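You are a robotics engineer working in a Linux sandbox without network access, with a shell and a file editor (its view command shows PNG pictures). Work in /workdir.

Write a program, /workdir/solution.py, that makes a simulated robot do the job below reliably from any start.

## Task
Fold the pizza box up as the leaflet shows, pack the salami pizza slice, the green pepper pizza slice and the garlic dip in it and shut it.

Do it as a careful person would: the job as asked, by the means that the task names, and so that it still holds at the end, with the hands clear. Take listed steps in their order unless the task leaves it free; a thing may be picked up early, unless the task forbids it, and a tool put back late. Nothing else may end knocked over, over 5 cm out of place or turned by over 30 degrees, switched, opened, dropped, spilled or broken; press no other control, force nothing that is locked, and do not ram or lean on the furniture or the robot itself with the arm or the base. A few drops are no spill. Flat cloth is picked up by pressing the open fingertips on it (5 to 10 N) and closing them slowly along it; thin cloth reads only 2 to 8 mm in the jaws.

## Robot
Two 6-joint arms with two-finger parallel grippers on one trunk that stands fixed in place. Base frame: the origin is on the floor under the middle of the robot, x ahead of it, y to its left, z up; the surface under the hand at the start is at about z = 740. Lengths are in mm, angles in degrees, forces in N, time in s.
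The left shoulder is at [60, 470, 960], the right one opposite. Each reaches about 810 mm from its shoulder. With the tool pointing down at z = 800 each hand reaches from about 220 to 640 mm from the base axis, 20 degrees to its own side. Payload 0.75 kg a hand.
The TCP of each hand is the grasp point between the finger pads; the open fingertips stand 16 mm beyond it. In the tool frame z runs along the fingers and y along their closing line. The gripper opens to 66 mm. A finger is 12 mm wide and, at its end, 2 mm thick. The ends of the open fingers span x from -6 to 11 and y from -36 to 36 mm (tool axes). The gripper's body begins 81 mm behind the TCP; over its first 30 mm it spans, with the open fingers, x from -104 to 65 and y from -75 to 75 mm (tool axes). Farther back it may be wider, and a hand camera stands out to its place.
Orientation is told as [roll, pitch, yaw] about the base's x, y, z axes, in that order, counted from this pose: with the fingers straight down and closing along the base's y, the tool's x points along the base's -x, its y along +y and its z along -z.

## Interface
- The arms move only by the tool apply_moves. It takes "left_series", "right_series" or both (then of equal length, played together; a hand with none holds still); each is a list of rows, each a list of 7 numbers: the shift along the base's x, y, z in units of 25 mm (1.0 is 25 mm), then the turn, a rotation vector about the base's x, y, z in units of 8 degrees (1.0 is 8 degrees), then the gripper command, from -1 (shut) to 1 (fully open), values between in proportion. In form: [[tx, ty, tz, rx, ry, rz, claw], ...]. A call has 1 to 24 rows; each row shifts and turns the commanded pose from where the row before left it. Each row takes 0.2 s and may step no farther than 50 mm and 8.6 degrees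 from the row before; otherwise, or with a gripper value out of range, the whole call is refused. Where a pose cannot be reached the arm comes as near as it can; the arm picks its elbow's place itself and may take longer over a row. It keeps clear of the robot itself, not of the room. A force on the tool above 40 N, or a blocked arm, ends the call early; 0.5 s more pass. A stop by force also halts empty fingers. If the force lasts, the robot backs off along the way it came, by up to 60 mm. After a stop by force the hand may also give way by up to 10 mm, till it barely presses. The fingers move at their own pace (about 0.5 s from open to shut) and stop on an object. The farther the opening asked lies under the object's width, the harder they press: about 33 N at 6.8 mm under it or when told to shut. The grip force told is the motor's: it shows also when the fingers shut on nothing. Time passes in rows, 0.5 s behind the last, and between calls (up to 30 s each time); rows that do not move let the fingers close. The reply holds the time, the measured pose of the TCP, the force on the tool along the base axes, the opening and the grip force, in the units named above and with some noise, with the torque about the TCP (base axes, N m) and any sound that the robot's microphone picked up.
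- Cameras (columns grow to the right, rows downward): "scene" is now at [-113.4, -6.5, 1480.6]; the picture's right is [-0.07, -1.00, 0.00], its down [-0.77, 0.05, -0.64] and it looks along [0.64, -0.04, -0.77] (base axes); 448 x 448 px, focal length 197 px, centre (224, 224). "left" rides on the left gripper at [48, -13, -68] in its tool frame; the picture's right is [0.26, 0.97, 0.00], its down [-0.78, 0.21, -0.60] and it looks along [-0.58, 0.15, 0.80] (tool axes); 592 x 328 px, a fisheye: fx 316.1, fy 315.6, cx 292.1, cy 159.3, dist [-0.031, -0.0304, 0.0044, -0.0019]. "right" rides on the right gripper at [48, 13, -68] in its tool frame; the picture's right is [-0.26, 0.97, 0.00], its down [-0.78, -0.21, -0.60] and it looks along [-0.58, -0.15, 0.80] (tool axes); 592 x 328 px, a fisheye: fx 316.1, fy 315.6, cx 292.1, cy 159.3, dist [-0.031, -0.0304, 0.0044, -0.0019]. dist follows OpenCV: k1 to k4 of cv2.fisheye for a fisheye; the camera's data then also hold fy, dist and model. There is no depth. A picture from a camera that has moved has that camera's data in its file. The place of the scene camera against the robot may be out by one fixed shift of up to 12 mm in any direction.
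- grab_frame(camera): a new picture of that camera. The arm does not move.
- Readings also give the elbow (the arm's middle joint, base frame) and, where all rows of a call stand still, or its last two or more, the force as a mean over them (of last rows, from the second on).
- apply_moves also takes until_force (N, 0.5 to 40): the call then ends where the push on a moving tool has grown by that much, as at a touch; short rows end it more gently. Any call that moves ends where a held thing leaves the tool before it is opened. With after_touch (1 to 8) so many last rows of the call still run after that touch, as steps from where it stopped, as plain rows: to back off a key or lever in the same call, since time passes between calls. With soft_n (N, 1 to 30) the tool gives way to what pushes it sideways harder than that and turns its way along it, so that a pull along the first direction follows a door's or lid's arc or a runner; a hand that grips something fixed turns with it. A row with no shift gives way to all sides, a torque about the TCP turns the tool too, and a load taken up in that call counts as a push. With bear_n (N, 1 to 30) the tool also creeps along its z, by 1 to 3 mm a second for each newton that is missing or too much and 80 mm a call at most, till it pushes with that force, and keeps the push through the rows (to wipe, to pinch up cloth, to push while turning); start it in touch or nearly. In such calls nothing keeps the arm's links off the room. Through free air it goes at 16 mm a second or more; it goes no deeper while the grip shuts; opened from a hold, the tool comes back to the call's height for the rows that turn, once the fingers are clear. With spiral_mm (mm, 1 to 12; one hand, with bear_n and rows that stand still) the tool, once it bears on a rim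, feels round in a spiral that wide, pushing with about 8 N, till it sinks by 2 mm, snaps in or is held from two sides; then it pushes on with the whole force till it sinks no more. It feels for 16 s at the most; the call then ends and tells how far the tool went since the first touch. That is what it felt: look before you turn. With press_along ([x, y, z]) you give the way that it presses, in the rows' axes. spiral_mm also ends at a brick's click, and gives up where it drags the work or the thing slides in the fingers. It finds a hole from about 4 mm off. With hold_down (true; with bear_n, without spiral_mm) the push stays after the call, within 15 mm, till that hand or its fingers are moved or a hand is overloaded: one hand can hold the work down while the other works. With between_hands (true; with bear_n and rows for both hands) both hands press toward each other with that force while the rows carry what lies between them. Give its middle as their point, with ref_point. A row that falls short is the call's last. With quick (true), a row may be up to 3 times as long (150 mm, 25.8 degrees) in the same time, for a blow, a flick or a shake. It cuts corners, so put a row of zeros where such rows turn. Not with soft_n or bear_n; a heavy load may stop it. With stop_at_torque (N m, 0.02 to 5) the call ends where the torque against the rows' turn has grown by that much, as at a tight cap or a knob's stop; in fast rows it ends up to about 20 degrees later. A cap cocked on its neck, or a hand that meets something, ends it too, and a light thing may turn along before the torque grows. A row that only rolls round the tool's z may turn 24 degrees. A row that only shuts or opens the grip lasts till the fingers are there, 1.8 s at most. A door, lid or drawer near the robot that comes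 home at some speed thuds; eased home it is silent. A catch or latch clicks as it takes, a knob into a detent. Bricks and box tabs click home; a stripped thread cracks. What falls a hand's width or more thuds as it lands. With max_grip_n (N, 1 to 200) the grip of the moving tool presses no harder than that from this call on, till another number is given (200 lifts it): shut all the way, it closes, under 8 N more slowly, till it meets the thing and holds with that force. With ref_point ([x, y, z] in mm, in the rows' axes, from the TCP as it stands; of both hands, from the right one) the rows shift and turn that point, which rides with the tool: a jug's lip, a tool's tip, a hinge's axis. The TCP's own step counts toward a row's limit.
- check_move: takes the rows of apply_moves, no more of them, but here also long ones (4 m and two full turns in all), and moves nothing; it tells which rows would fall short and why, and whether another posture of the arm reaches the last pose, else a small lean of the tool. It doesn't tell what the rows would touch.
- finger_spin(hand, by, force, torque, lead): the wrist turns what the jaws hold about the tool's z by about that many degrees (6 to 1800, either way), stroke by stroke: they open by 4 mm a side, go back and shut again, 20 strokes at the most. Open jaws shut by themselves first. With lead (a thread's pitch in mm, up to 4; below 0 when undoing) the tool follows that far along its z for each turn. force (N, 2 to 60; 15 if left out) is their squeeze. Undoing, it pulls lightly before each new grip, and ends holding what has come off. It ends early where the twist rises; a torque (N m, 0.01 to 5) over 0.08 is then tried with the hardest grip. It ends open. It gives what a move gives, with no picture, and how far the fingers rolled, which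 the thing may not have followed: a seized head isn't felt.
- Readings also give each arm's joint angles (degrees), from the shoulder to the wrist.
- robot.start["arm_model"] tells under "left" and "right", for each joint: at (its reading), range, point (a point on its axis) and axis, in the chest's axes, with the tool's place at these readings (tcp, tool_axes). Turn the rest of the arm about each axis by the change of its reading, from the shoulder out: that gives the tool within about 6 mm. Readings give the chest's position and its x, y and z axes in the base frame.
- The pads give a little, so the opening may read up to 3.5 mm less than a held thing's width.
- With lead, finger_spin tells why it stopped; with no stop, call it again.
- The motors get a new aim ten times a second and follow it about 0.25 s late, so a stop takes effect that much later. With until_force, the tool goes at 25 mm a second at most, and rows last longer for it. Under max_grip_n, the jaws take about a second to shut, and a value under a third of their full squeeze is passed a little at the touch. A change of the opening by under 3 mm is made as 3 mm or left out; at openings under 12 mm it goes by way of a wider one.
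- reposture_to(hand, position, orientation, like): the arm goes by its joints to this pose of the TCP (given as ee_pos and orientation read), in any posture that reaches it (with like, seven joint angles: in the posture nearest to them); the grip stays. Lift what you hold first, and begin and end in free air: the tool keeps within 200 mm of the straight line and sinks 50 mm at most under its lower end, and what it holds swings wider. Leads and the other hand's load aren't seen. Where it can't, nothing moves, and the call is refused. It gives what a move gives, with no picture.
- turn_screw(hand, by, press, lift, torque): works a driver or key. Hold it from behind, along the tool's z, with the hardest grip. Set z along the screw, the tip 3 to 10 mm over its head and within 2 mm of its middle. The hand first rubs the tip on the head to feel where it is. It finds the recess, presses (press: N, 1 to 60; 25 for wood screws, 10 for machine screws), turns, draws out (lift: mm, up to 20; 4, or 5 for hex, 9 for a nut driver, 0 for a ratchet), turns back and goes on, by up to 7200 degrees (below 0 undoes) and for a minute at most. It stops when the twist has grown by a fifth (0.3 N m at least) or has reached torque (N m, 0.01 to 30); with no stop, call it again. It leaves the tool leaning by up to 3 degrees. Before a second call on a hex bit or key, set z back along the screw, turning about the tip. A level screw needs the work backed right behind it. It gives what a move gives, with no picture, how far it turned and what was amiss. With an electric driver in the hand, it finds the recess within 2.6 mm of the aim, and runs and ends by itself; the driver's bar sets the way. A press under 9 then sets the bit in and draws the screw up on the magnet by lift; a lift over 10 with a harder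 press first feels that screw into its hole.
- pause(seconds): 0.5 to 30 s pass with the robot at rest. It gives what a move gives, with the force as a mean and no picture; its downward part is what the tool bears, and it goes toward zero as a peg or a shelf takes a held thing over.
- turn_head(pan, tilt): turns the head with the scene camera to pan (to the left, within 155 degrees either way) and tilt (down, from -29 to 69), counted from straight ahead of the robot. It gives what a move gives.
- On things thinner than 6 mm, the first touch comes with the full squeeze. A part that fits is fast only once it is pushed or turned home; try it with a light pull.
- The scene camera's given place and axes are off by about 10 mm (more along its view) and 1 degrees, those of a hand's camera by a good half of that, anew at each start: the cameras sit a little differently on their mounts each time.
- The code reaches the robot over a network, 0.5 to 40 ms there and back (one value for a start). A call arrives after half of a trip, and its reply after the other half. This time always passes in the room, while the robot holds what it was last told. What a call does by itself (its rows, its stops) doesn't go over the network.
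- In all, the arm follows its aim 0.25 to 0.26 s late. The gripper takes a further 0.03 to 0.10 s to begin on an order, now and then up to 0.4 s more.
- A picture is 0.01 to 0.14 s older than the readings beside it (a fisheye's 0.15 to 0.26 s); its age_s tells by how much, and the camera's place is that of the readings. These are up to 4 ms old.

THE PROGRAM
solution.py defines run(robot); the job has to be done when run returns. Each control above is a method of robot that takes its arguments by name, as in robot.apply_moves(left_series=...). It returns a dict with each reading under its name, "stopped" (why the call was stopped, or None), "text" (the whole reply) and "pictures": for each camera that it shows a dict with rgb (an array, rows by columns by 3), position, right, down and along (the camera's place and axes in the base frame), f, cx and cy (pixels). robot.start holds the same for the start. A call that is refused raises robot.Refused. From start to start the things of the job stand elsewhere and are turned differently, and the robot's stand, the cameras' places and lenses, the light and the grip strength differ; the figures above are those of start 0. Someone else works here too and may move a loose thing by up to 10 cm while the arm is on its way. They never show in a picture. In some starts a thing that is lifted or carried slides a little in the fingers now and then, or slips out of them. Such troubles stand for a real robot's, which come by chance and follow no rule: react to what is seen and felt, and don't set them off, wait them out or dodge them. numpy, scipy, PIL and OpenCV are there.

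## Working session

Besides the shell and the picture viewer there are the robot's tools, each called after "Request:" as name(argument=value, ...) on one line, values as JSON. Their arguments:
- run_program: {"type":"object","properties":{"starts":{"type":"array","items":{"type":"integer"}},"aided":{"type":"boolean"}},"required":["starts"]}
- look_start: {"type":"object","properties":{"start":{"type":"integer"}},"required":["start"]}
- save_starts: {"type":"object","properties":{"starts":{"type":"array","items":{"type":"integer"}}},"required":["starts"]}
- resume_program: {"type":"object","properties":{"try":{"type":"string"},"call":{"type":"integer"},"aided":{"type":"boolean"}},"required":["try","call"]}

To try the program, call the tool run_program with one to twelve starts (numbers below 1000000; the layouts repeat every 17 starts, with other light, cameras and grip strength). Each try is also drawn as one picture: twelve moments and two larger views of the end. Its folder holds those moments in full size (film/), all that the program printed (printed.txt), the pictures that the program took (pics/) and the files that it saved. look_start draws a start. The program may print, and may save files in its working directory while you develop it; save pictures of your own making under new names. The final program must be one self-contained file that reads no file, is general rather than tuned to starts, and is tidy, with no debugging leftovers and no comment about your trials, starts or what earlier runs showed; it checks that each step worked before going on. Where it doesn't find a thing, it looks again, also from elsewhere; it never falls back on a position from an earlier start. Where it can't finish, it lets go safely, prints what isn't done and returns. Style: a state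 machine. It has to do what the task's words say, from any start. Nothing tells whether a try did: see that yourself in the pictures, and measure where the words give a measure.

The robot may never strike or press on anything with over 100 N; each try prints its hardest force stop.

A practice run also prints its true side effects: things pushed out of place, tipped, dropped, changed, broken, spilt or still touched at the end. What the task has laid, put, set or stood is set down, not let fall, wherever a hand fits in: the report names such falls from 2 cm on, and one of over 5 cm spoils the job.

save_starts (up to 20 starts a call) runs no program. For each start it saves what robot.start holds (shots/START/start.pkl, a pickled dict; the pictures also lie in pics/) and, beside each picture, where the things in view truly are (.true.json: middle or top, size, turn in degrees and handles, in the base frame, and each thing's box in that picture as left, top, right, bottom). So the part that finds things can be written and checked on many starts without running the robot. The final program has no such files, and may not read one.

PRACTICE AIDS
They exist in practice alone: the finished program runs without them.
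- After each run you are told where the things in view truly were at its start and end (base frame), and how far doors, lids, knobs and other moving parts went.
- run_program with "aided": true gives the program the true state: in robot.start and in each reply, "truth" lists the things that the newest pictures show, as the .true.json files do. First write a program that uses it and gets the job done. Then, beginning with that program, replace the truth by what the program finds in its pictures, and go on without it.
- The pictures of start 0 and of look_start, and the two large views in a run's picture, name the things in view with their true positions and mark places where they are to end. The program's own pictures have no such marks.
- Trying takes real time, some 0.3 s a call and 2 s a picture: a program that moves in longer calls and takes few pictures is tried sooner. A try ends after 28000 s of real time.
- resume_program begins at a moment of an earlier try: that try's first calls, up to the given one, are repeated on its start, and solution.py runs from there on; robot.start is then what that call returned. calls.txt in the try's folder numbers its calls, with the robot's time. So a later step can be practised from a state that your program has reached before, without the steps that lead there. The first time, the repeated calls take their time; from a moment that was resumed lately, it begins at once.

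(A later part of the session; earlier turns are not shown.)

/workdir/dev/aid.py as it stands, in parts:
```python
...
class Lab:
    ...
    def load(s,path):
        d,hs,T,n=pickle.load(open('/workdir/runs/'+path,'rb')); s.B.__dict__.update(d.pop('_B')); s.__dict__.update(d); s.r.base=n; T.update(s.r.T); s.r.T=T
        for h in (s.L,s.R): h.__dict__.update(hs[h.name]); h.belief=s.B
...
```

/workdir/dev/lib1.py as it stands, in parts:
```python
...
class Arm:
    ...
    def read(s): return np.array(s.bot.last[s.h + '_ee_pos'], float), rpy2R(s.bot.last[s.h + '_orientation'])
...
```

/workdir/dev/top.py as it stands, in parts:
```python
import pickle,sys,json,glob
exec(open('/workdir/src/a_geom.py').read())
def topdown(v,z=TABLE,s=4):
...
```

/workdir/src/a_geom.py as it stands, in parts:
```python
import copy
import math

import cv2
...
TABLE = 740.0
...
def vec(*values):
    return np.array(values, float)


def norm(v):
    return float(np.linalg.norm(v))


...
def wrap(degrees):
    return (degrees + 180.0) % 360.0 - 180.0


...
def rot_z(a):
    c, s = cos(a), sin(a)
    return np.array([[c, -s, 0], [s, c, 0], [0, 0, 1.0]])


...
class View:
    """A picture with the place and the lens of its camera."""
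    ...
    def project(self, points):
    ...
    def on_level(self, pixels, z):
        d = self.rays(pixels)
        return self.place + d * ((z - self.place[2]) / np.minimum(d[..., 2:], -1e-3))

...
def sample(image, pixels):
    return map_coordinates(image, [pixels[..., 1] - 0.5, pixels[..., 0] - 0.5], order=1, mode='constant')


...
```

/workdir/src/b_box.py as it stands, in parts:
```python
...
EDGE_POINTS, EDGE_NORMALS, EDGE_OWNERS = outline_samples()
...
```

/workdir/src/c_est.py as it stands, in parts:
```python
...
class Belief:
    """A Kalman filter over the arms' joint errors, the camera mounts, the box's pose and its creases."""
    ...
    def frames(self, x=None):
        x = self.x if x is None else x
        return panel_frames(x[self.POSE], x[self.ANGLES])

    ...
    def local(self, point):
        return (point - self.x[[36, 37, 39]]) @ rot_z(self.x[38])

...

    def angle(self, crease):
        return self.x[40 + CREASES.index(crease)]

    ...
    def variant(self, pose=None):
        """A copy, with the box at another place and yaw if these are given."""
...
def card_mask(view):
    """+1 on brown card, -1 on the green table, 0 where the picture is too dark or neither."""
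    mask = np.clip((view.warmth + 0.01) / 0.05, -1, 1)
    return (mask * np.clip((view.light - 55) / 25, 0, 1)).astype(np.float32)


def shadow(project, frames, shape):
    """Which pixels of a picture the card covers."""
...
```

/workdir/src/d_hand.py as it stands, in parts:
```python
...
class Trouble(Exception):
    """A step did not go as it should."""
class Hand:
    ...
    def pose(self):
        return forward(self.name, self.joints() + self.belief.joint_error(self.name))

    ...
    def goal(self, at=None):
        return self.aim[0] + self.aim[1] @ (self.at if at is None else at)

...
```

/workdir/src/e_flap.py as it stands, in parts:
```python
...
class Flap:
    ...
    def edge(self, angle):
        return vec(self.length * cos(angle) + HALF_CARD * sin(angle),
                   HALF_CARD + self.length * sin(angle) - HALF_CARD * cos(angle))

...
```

```bash
cd /workdir; cat > src/h_room.py <<'E'


# ---------------------------------------------------------------- the table

class Room:
    """A map from the scene camera: where the table is and what stands on it."""

    CELL, CORNER, SHAPE = 5.0, vec(100, -1000), (400, 220)
    STAND = 125

    def __init__(self, view):
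        self.offset = np.zeros(2)
        green = ((self.from_above(view, view.warmth) < -0.06) & (self.from_above(view, view.light) > 45)).astype(np.uint8)
        count, labels, stats, _ = cv2.connectedComponentsWithStats(self.opened(green, 3))
        if count < 2 or stats[1:, 4].max() < 4000:
            raise Trouble('the table is not in view')
        hull = cv2.convexHull(cv2.findNonZero((labels == 1 + stats[1:, 4].argmax()).astype(np.uint8)))
        self.top = cv2.fillConvexPoly(np.zeros(self.SHAPE, np.uint8), hull, 1)
        self.taken = self.top * (1 - green)
        self.depth = self.distances(self.top) - self.distances(1 - self.top)
        self.gaps = None

    def cells(self, points):
        return (points[..., :2] - self.offset - self.CORNER) / self.CELL

    def from_above(self, view, image):
        x, y = np.meshgrid(np.arange(self.SHAPE[1]) + 0.5, np.arange(self.SHAPE[0]) + 0.5)
        xy = np.stack([x, y], -1) * self.CELL + self.CORNER
        return sample(image, view.project(np.dstack([xy, np.full(self.SHAPE, TABLE)])))

    def distances(self, mask):
        return cv2.distanceTransform(mask, cv2.DIST_L2, 5) * self.CELL

    @staticmethod
    def opened(mask, size):
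        return cv2.morphologyEx(mask, cv2.MORPH_OPEN, np.ones((size, size), np.uint8))

    def outline(self, view, belief):
        return shadow(lambda points: (view.on_level(view.project(points), TABLE)[:, :2] - self.CORNER) / self.CELL,
                      belief.frames(), self.SHAPE)

    def find_box(self, view, belief):
        """The pose at which the card, folded as far as it is, best covers the brown on the table."""
        card = (self.from_above(view, card_mask(view)) * self.top).astype(np.float32)
        if self.gaps is not None:
            card = np.where(self.gaps > 0, card, np.minimum(card, 0))
        column, row, best = self.SHAPE[1] // 2, self.SHAPE[0] // 2, None
        for turns in (range(0, 360, 5), range(-4, 5)):
            around, matches = 0 if best is None else best[1], []
            for yaw in turns:
                shape = self.outline(view, belief.variant(np.r_[self.CORNER + self.CELL * vec(column, row), around + yaw]))
                kernel = 2.0 * shape - cv2.dilate(shape, np.ones((11, 11), np.uint8))
                x, y, width, height = cv2.boundingRect((kernel != 0).astype(np.uint8))
                score = cv2.filter2D(card, -1, kernel[y:y + height, x:x + width], anchor=(column - x, row - y),
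                                     borderType=cv2.BORDER_CONSTANT) / abs(kernel).sum()
                matches.append((score.max(), around + yaw, cv2.minMaxLoc(score)[3]))
            best = max(matches)
            column, row = best[2]
        if best[0] < 0.4:
            raise Trouble('the box is not in view')
        return np.r_[self.CORNER + self.CELL * vec(column, row), wrap(best[1])]

    def mark_things(self, view, belief):
        """All on the table that is neither its top nor the box is to be kept clear of."""
        box = cv2.dilate(self.outline(view, belief), np.ones((5, 5), np.uint8))
        self.gaps = self.distances(1 - self.opened(self.taken * (1 - box), 7))

    def inside(self, points):
        """How far the worst of these points lies inside the table's edge."""
        return sample(self.depth, self.cells(np.atleast_2d(points))).min()

    def clearance(self, points):
        """How far the worst of these points is from the things on the table and from the robot's stand."""
        at = self.cells(points).clip(1, np.array(self.SHAPE[::-1]) - 1)
        return min(sample(self.gaps, at).min(), points[:, 0].min() - self.STAND + 15)

    def slack(self, card, pose):
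        """By how much the card, given as points in the box's frame, is clear of things and safe from falling."""
        return min(self.clearance(card @ rot_z(pose[2]).T + np.r_[pose[:2], 0]) - 15, self.inside(pose[:2]) - 35)

    def route(self, belief, goal):
        """Poses that take the box to a goal clear of all; a large turn is made where there is room for it."""
        start, card = belief.x[36:39].copy(), belief.local(belief.edge_points())[::3]
        turn = wrap(goal[2] - start[2])
        ways = [(0, [start, np.r_[goal[:2], start[2] + turn]])]
        if abs(turn) > 1:
            middle = (card.min(0) + card.max(0)) * vec(0, 0.5, 0)
            for x, y, angle in itertools.product(range(380, 521, 20), range(-600, -99, 25),
                                                 (turn, turn - 360 * np.sign(turn)) if abs(turn) > 120 else (turn,)):
                arc = [np.r_[vec(x, y) - (rot_z(yaw) @ middle)[:2], yaw] for yaw in start[2] + np.linspace(0, angle, 13)]
                ways.append((norm(arc[0] - start) + norm(arc[-1][:2] - goal[:2]) + abs(angle),
                             [start] + arc + [np.r_[goal[:2], start[2] + angle]]))
        needed, best = min(10, self.slack(card, start), self.slack(card, goal)) - 3, (-math.inf, None)
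        for _, stops in sorted(ways, key=lambda way: way[0]):
            if min(self.slack(card, stop) for stop in stops) > best[0]:
                way = [a + (b - a) * t for a, b in zip(stops, stops[1:])
                       for t in np.linspace(0, 1, int(max(norm((b - a)[:2]) / 22, abs(b - a)[2] / 5.5)) + 2)[1:]]
                best = max(best, (min(self.slack(card, pose) for pose in way), [start] + way), key=lambda pair: pair[0])
            if best[0] >= needed:
                break
        if best[0] < needed - 20:
            raise Trouble('there is no room to move the box')
        return best[1]
E
python3 - <<'E'
s=open('/workdir/src/a_geom.py').read()
open('/workdir/src/a_geom.py','w').write(s.replace('import copy\n','import copy\nimport itertools\n',1))
s=open('/workdir/src/c_est.py').read()
s=s.replace('''    def angle(self, crease):
''','''    def edge_points(self):
        turns, origins = self.frames()
        return np.einsum('nij,nj->ni', turns[EDGE_OWNERS], EDGE_POINTS) + origins[EDGE_OWNERS]

    def angle(self, crease):
''',1)
open('/workdir/src/c_est.py','w').write(s)
E
cat > dev/off.py <<'E'
import sys,pickle,glob,time,json
exec(''.join(open(f).read() for f in sorted(glob.glob('/workdir/src/*.py'))))
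np.set_printoptions(precision=1,suppress=True,linewidth=220)
def shot(s):
    st=pickle.load(open('/workdir/shots/%d/start.pkl'%s,'rb')); T={}
    for f in glob.glob('/workdir/shots/%d/pics/*.true.json'%s):
        for t in json.load(open(f))['things']: T[t['name']]=t
    return st,T
E
cat > /tmp/t.py <<'E'
exec(open('/workdir/dev/off.py').read())
ims=[]
for s in range(17):
    st,T=shot(s); v=View(st['pictures']['scene']); t=time.time()
    room=Room(v); B=Belief(); p=room.find_box(v,B); B.x[36:39]=p; room.mark_things(v,B)
    b=T['pizza box']; print(s,p-vec(*b['centre'][:2],b['yaw']),'%.1fs'%(time.time()-t),end=' | ')
    im=np.dstack([(room.gaps==0)*255,room.top*120,room.outline(v,B)*255]).astype(np.uint8)
    ims.append(im.transpose(1,0,2)[::-1,::-1][:,40:350])
ims+= [ims[0]*0]*3
cv2.imwrite('/tmp/a.png',np.vstack([np.hstack(ims[k:k+4]) for k in range(0,20,4)])[...,::-1])
E
python3 /tmp/t.py
```

```text
0 [11.  5.  1.] 0.5s | Traceback (most recent call last):
  File "/tmp/t.py", line 5, in <module>
    room=Room(v); B=Belief(); p=room.find_box(v,B); B.x[36:39]=p; room.mark_things(v,B)
                                ~~~~~~~~~~~~~^^^^^
  File "<string>", line 1208, in find_box
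Trouble: the box is not in view
```

View /tmp/a.png

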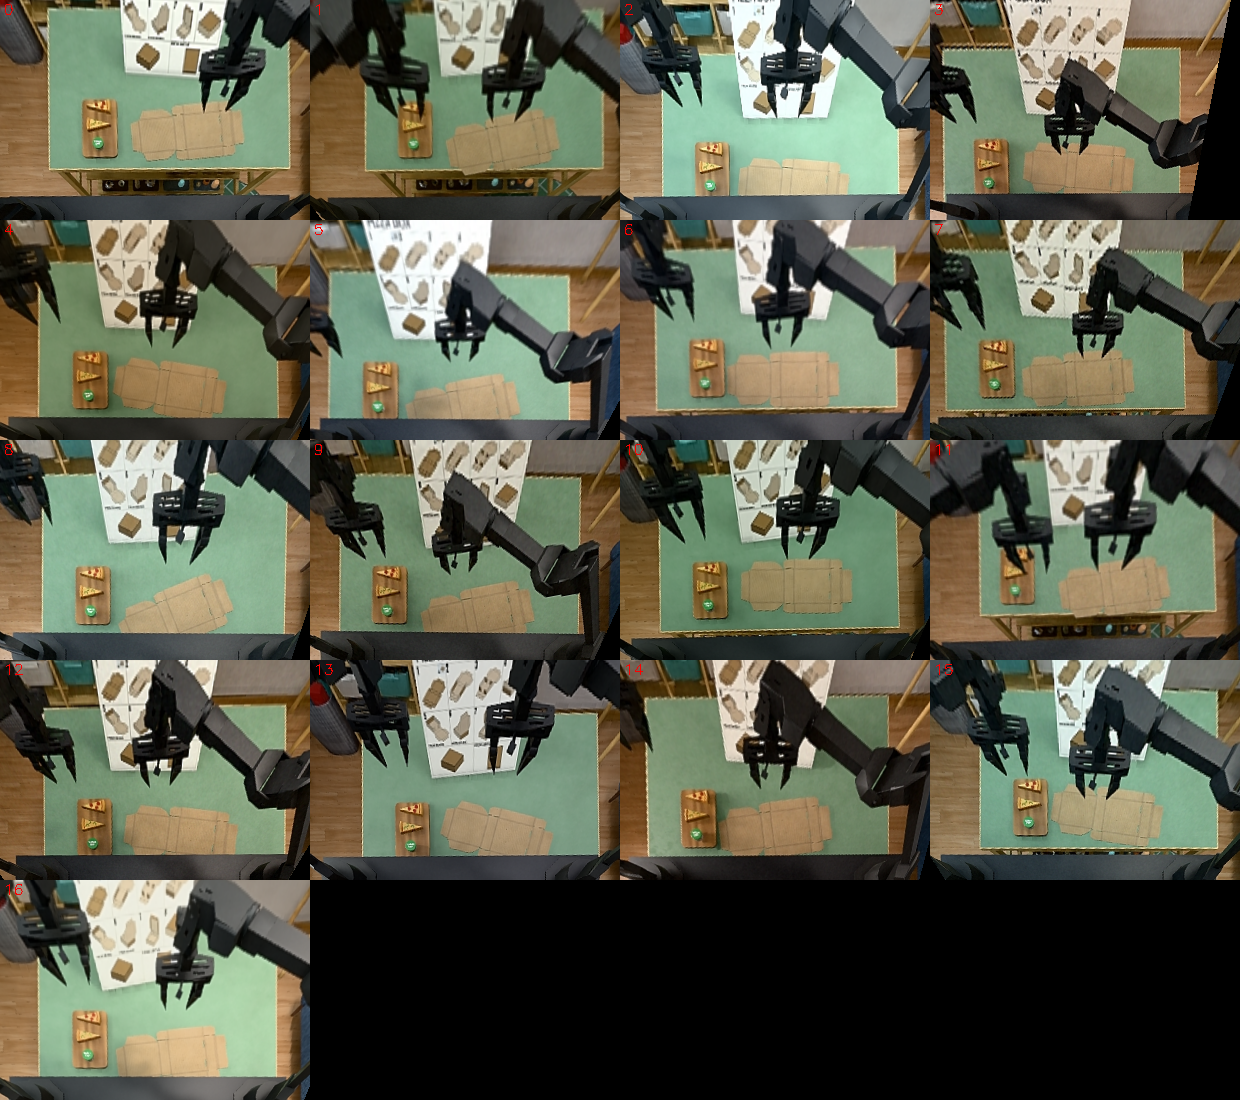

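```bash
cd /workdir; python3 - <<'E'
s=open('/workdir/src/h_room.py').read()
s=s.replace('''        count, labels, stats, _ = cv2.connectedComponentsWithStats(self.opened(green, 3))
        if count < 2 or stats[1:, 4].max() < 4000:
            raise Trouble('the table is not in view')
        hull = cv2.convexHull(cv2.findNonZero((labels == 1 + stats[1:, 4].argmax()).astype(np.uint8)))
''','''        _, labels, stats, _ = cv2.connectedComponentsWithStats(self.opened(green, 3))
        patches = (labels > 0) & (stats[labels, cv2.CC_STAT_AREA] > 2000)
        if not patches.any():
            raise Trouble('the table is not in view')
        hull = cv2.convexHull(cv2.findNonZero(patches.astype(np.uint8)))
''')
open('/workdir/src/h_room.py','w').write(s)
E
sed -i 's/p=room.find_box(v,B); B.x/p=fb(room,v,B); B.x/; s/^ims=\[\]/ims=[]\ndef fb(room,v,B):\n    try: return room.find_box(v,B)\n    except Trouble as e: print(e); return vec(400,0,0)/' /tmp/t.py; python3 /tmp/t.py
```

```text
0 [11.  5.  1.] 0.6s | 1 [  4. -12.   1.] 0.6s | 2 [1. 0. 0.] 0.6s | 3 [16. -5.  0.] 0.6s | 4 [-7.  3.  0.] 0.5s | 5 [-9.  0.  0.] 0.6s | 6 [12. 17.  0.] 0.6s | 7 [ 4. 23.  0.] 0.6s | 8 [ 16. -14.  -1.] 0.6s | 9 [18.  7. -1.] 0.6s | 10 [4. 8. 1.] 0.6s | 11 [-15.  17.   0.] 0.6s | 12 [ 14. -19.   1.] 0.6s | 13 [-4.  2.  0.] 0.6s | 14 [7. 8. 0.] 0.6s | 15 [11.  7.  0.] 0.6s | 16 [-3. 10.  0.] 0.6s | 
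```

View /tmp/a.png

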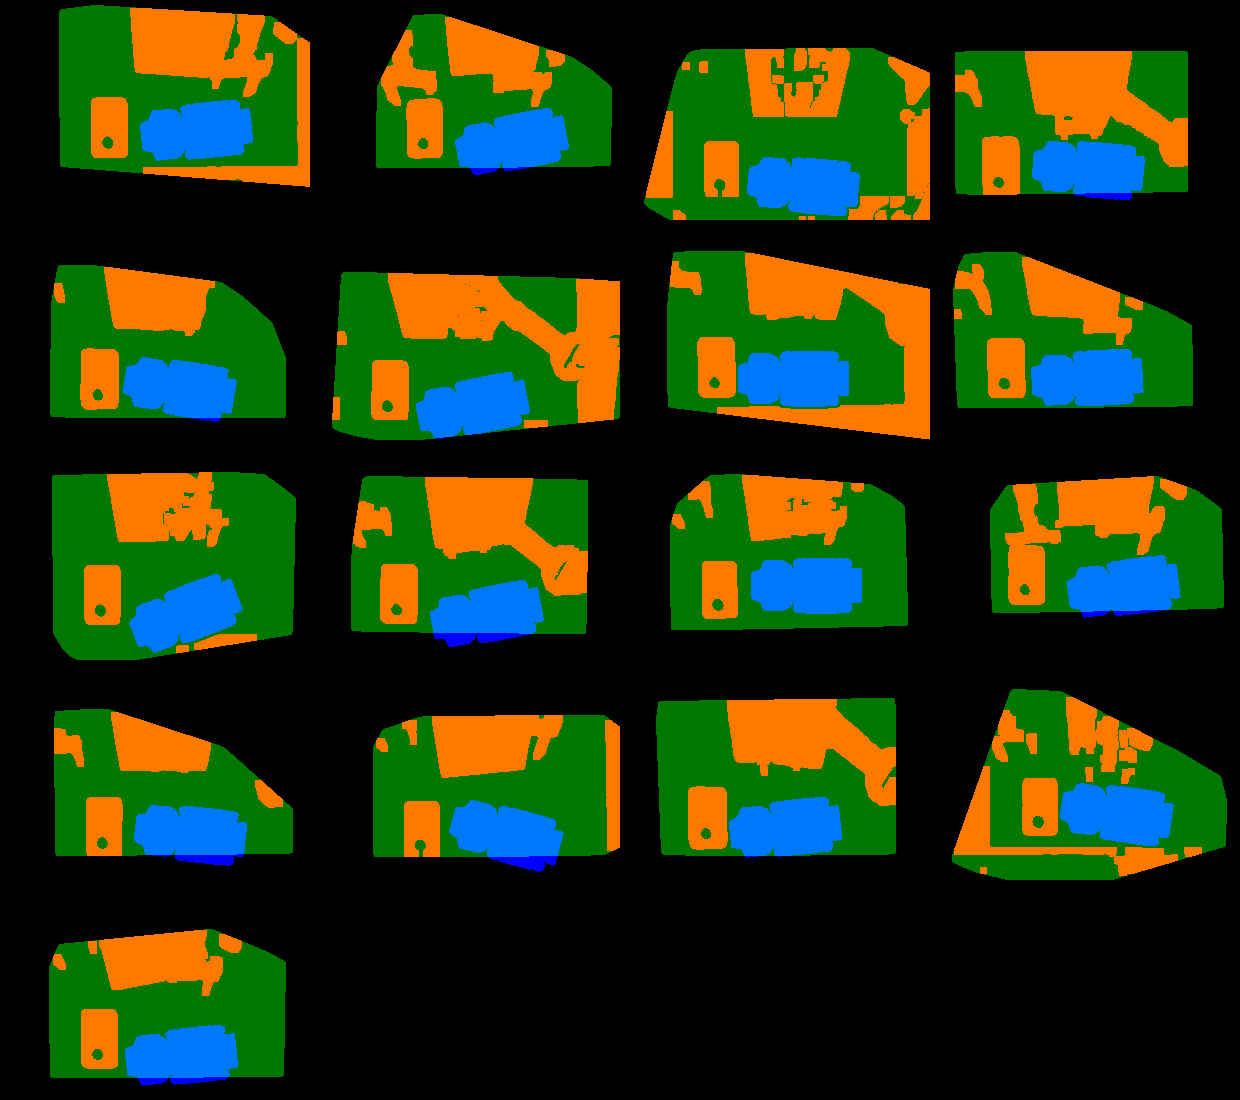

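```bash
cd /workdir; python3 - <<'E'
s=open('/workdir/src/h_room.py').read()
s=s.replace('''        green = ((self.from_above(view, view.warmth) < -0.06) & (self.from_above(view, view.light) > 45)).astype(np.uint8)
''','''        colour = np.dstack([self.from_above(view, view.colour[..., k]) for k in range(3)])
        tint = colour / (colour.sum(2, keepdims=True) + 1)
        green = (tint[..., 1] > tint[..., 0] + 0.05) & (tint[..., 1] > tint[..., 2] + 0.02) & (colour[..., 1] > 50)
        if green.any():
            green &= np.linalg.norm(tint - np.median(tint[green], 0), axis=2) < 0.05
        green = green.astype(np.uint8)
''')
open('/workdir/src/h_room.py','w').write(s)
E
sed -i 's/ims.append(im.transpose(1,0,2)\[::-1,::-1\]\[:,40:350\])/ims.append(cv2.resize(im.transpose(1,0,2)[::-1,::-1][:,40:350].copy(),None,fx=.6,fy=.6))/' /tmp/t.py;  python3 /tmp/t.py
```

```text
0 [11.  5.  1.] 0.6s | 1 [  4. -12.   1.] 0.6s | 2 [-4.  0.  0.] 0.6s | 3 [16. -5.  0.] 0.6s | 4 [-7.  3.  0.] 0.6s | 5 [-9.  0.  0.] 0.6s | 6 [12. 17.  0.] 0.6s | 7 [ 4. 23.  0.] 0.6s | 8 [ 16. -14.  -1.] 0.6s | 9 [18.  7. -1.] 0.6s | 10 [4. 8. 1.] 0.6s | 11 [-15.  17.   0.] 0.6s | 12 [ 14. -19.   1.] 0.6s | 13 [-4.  2.  0.] 0.6s | 14 [12.  8.  0.] 0.6s | 15 [11.  7. -1.] 0.6s | 16 [-3. 10.  0.] 0.6s | 
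```

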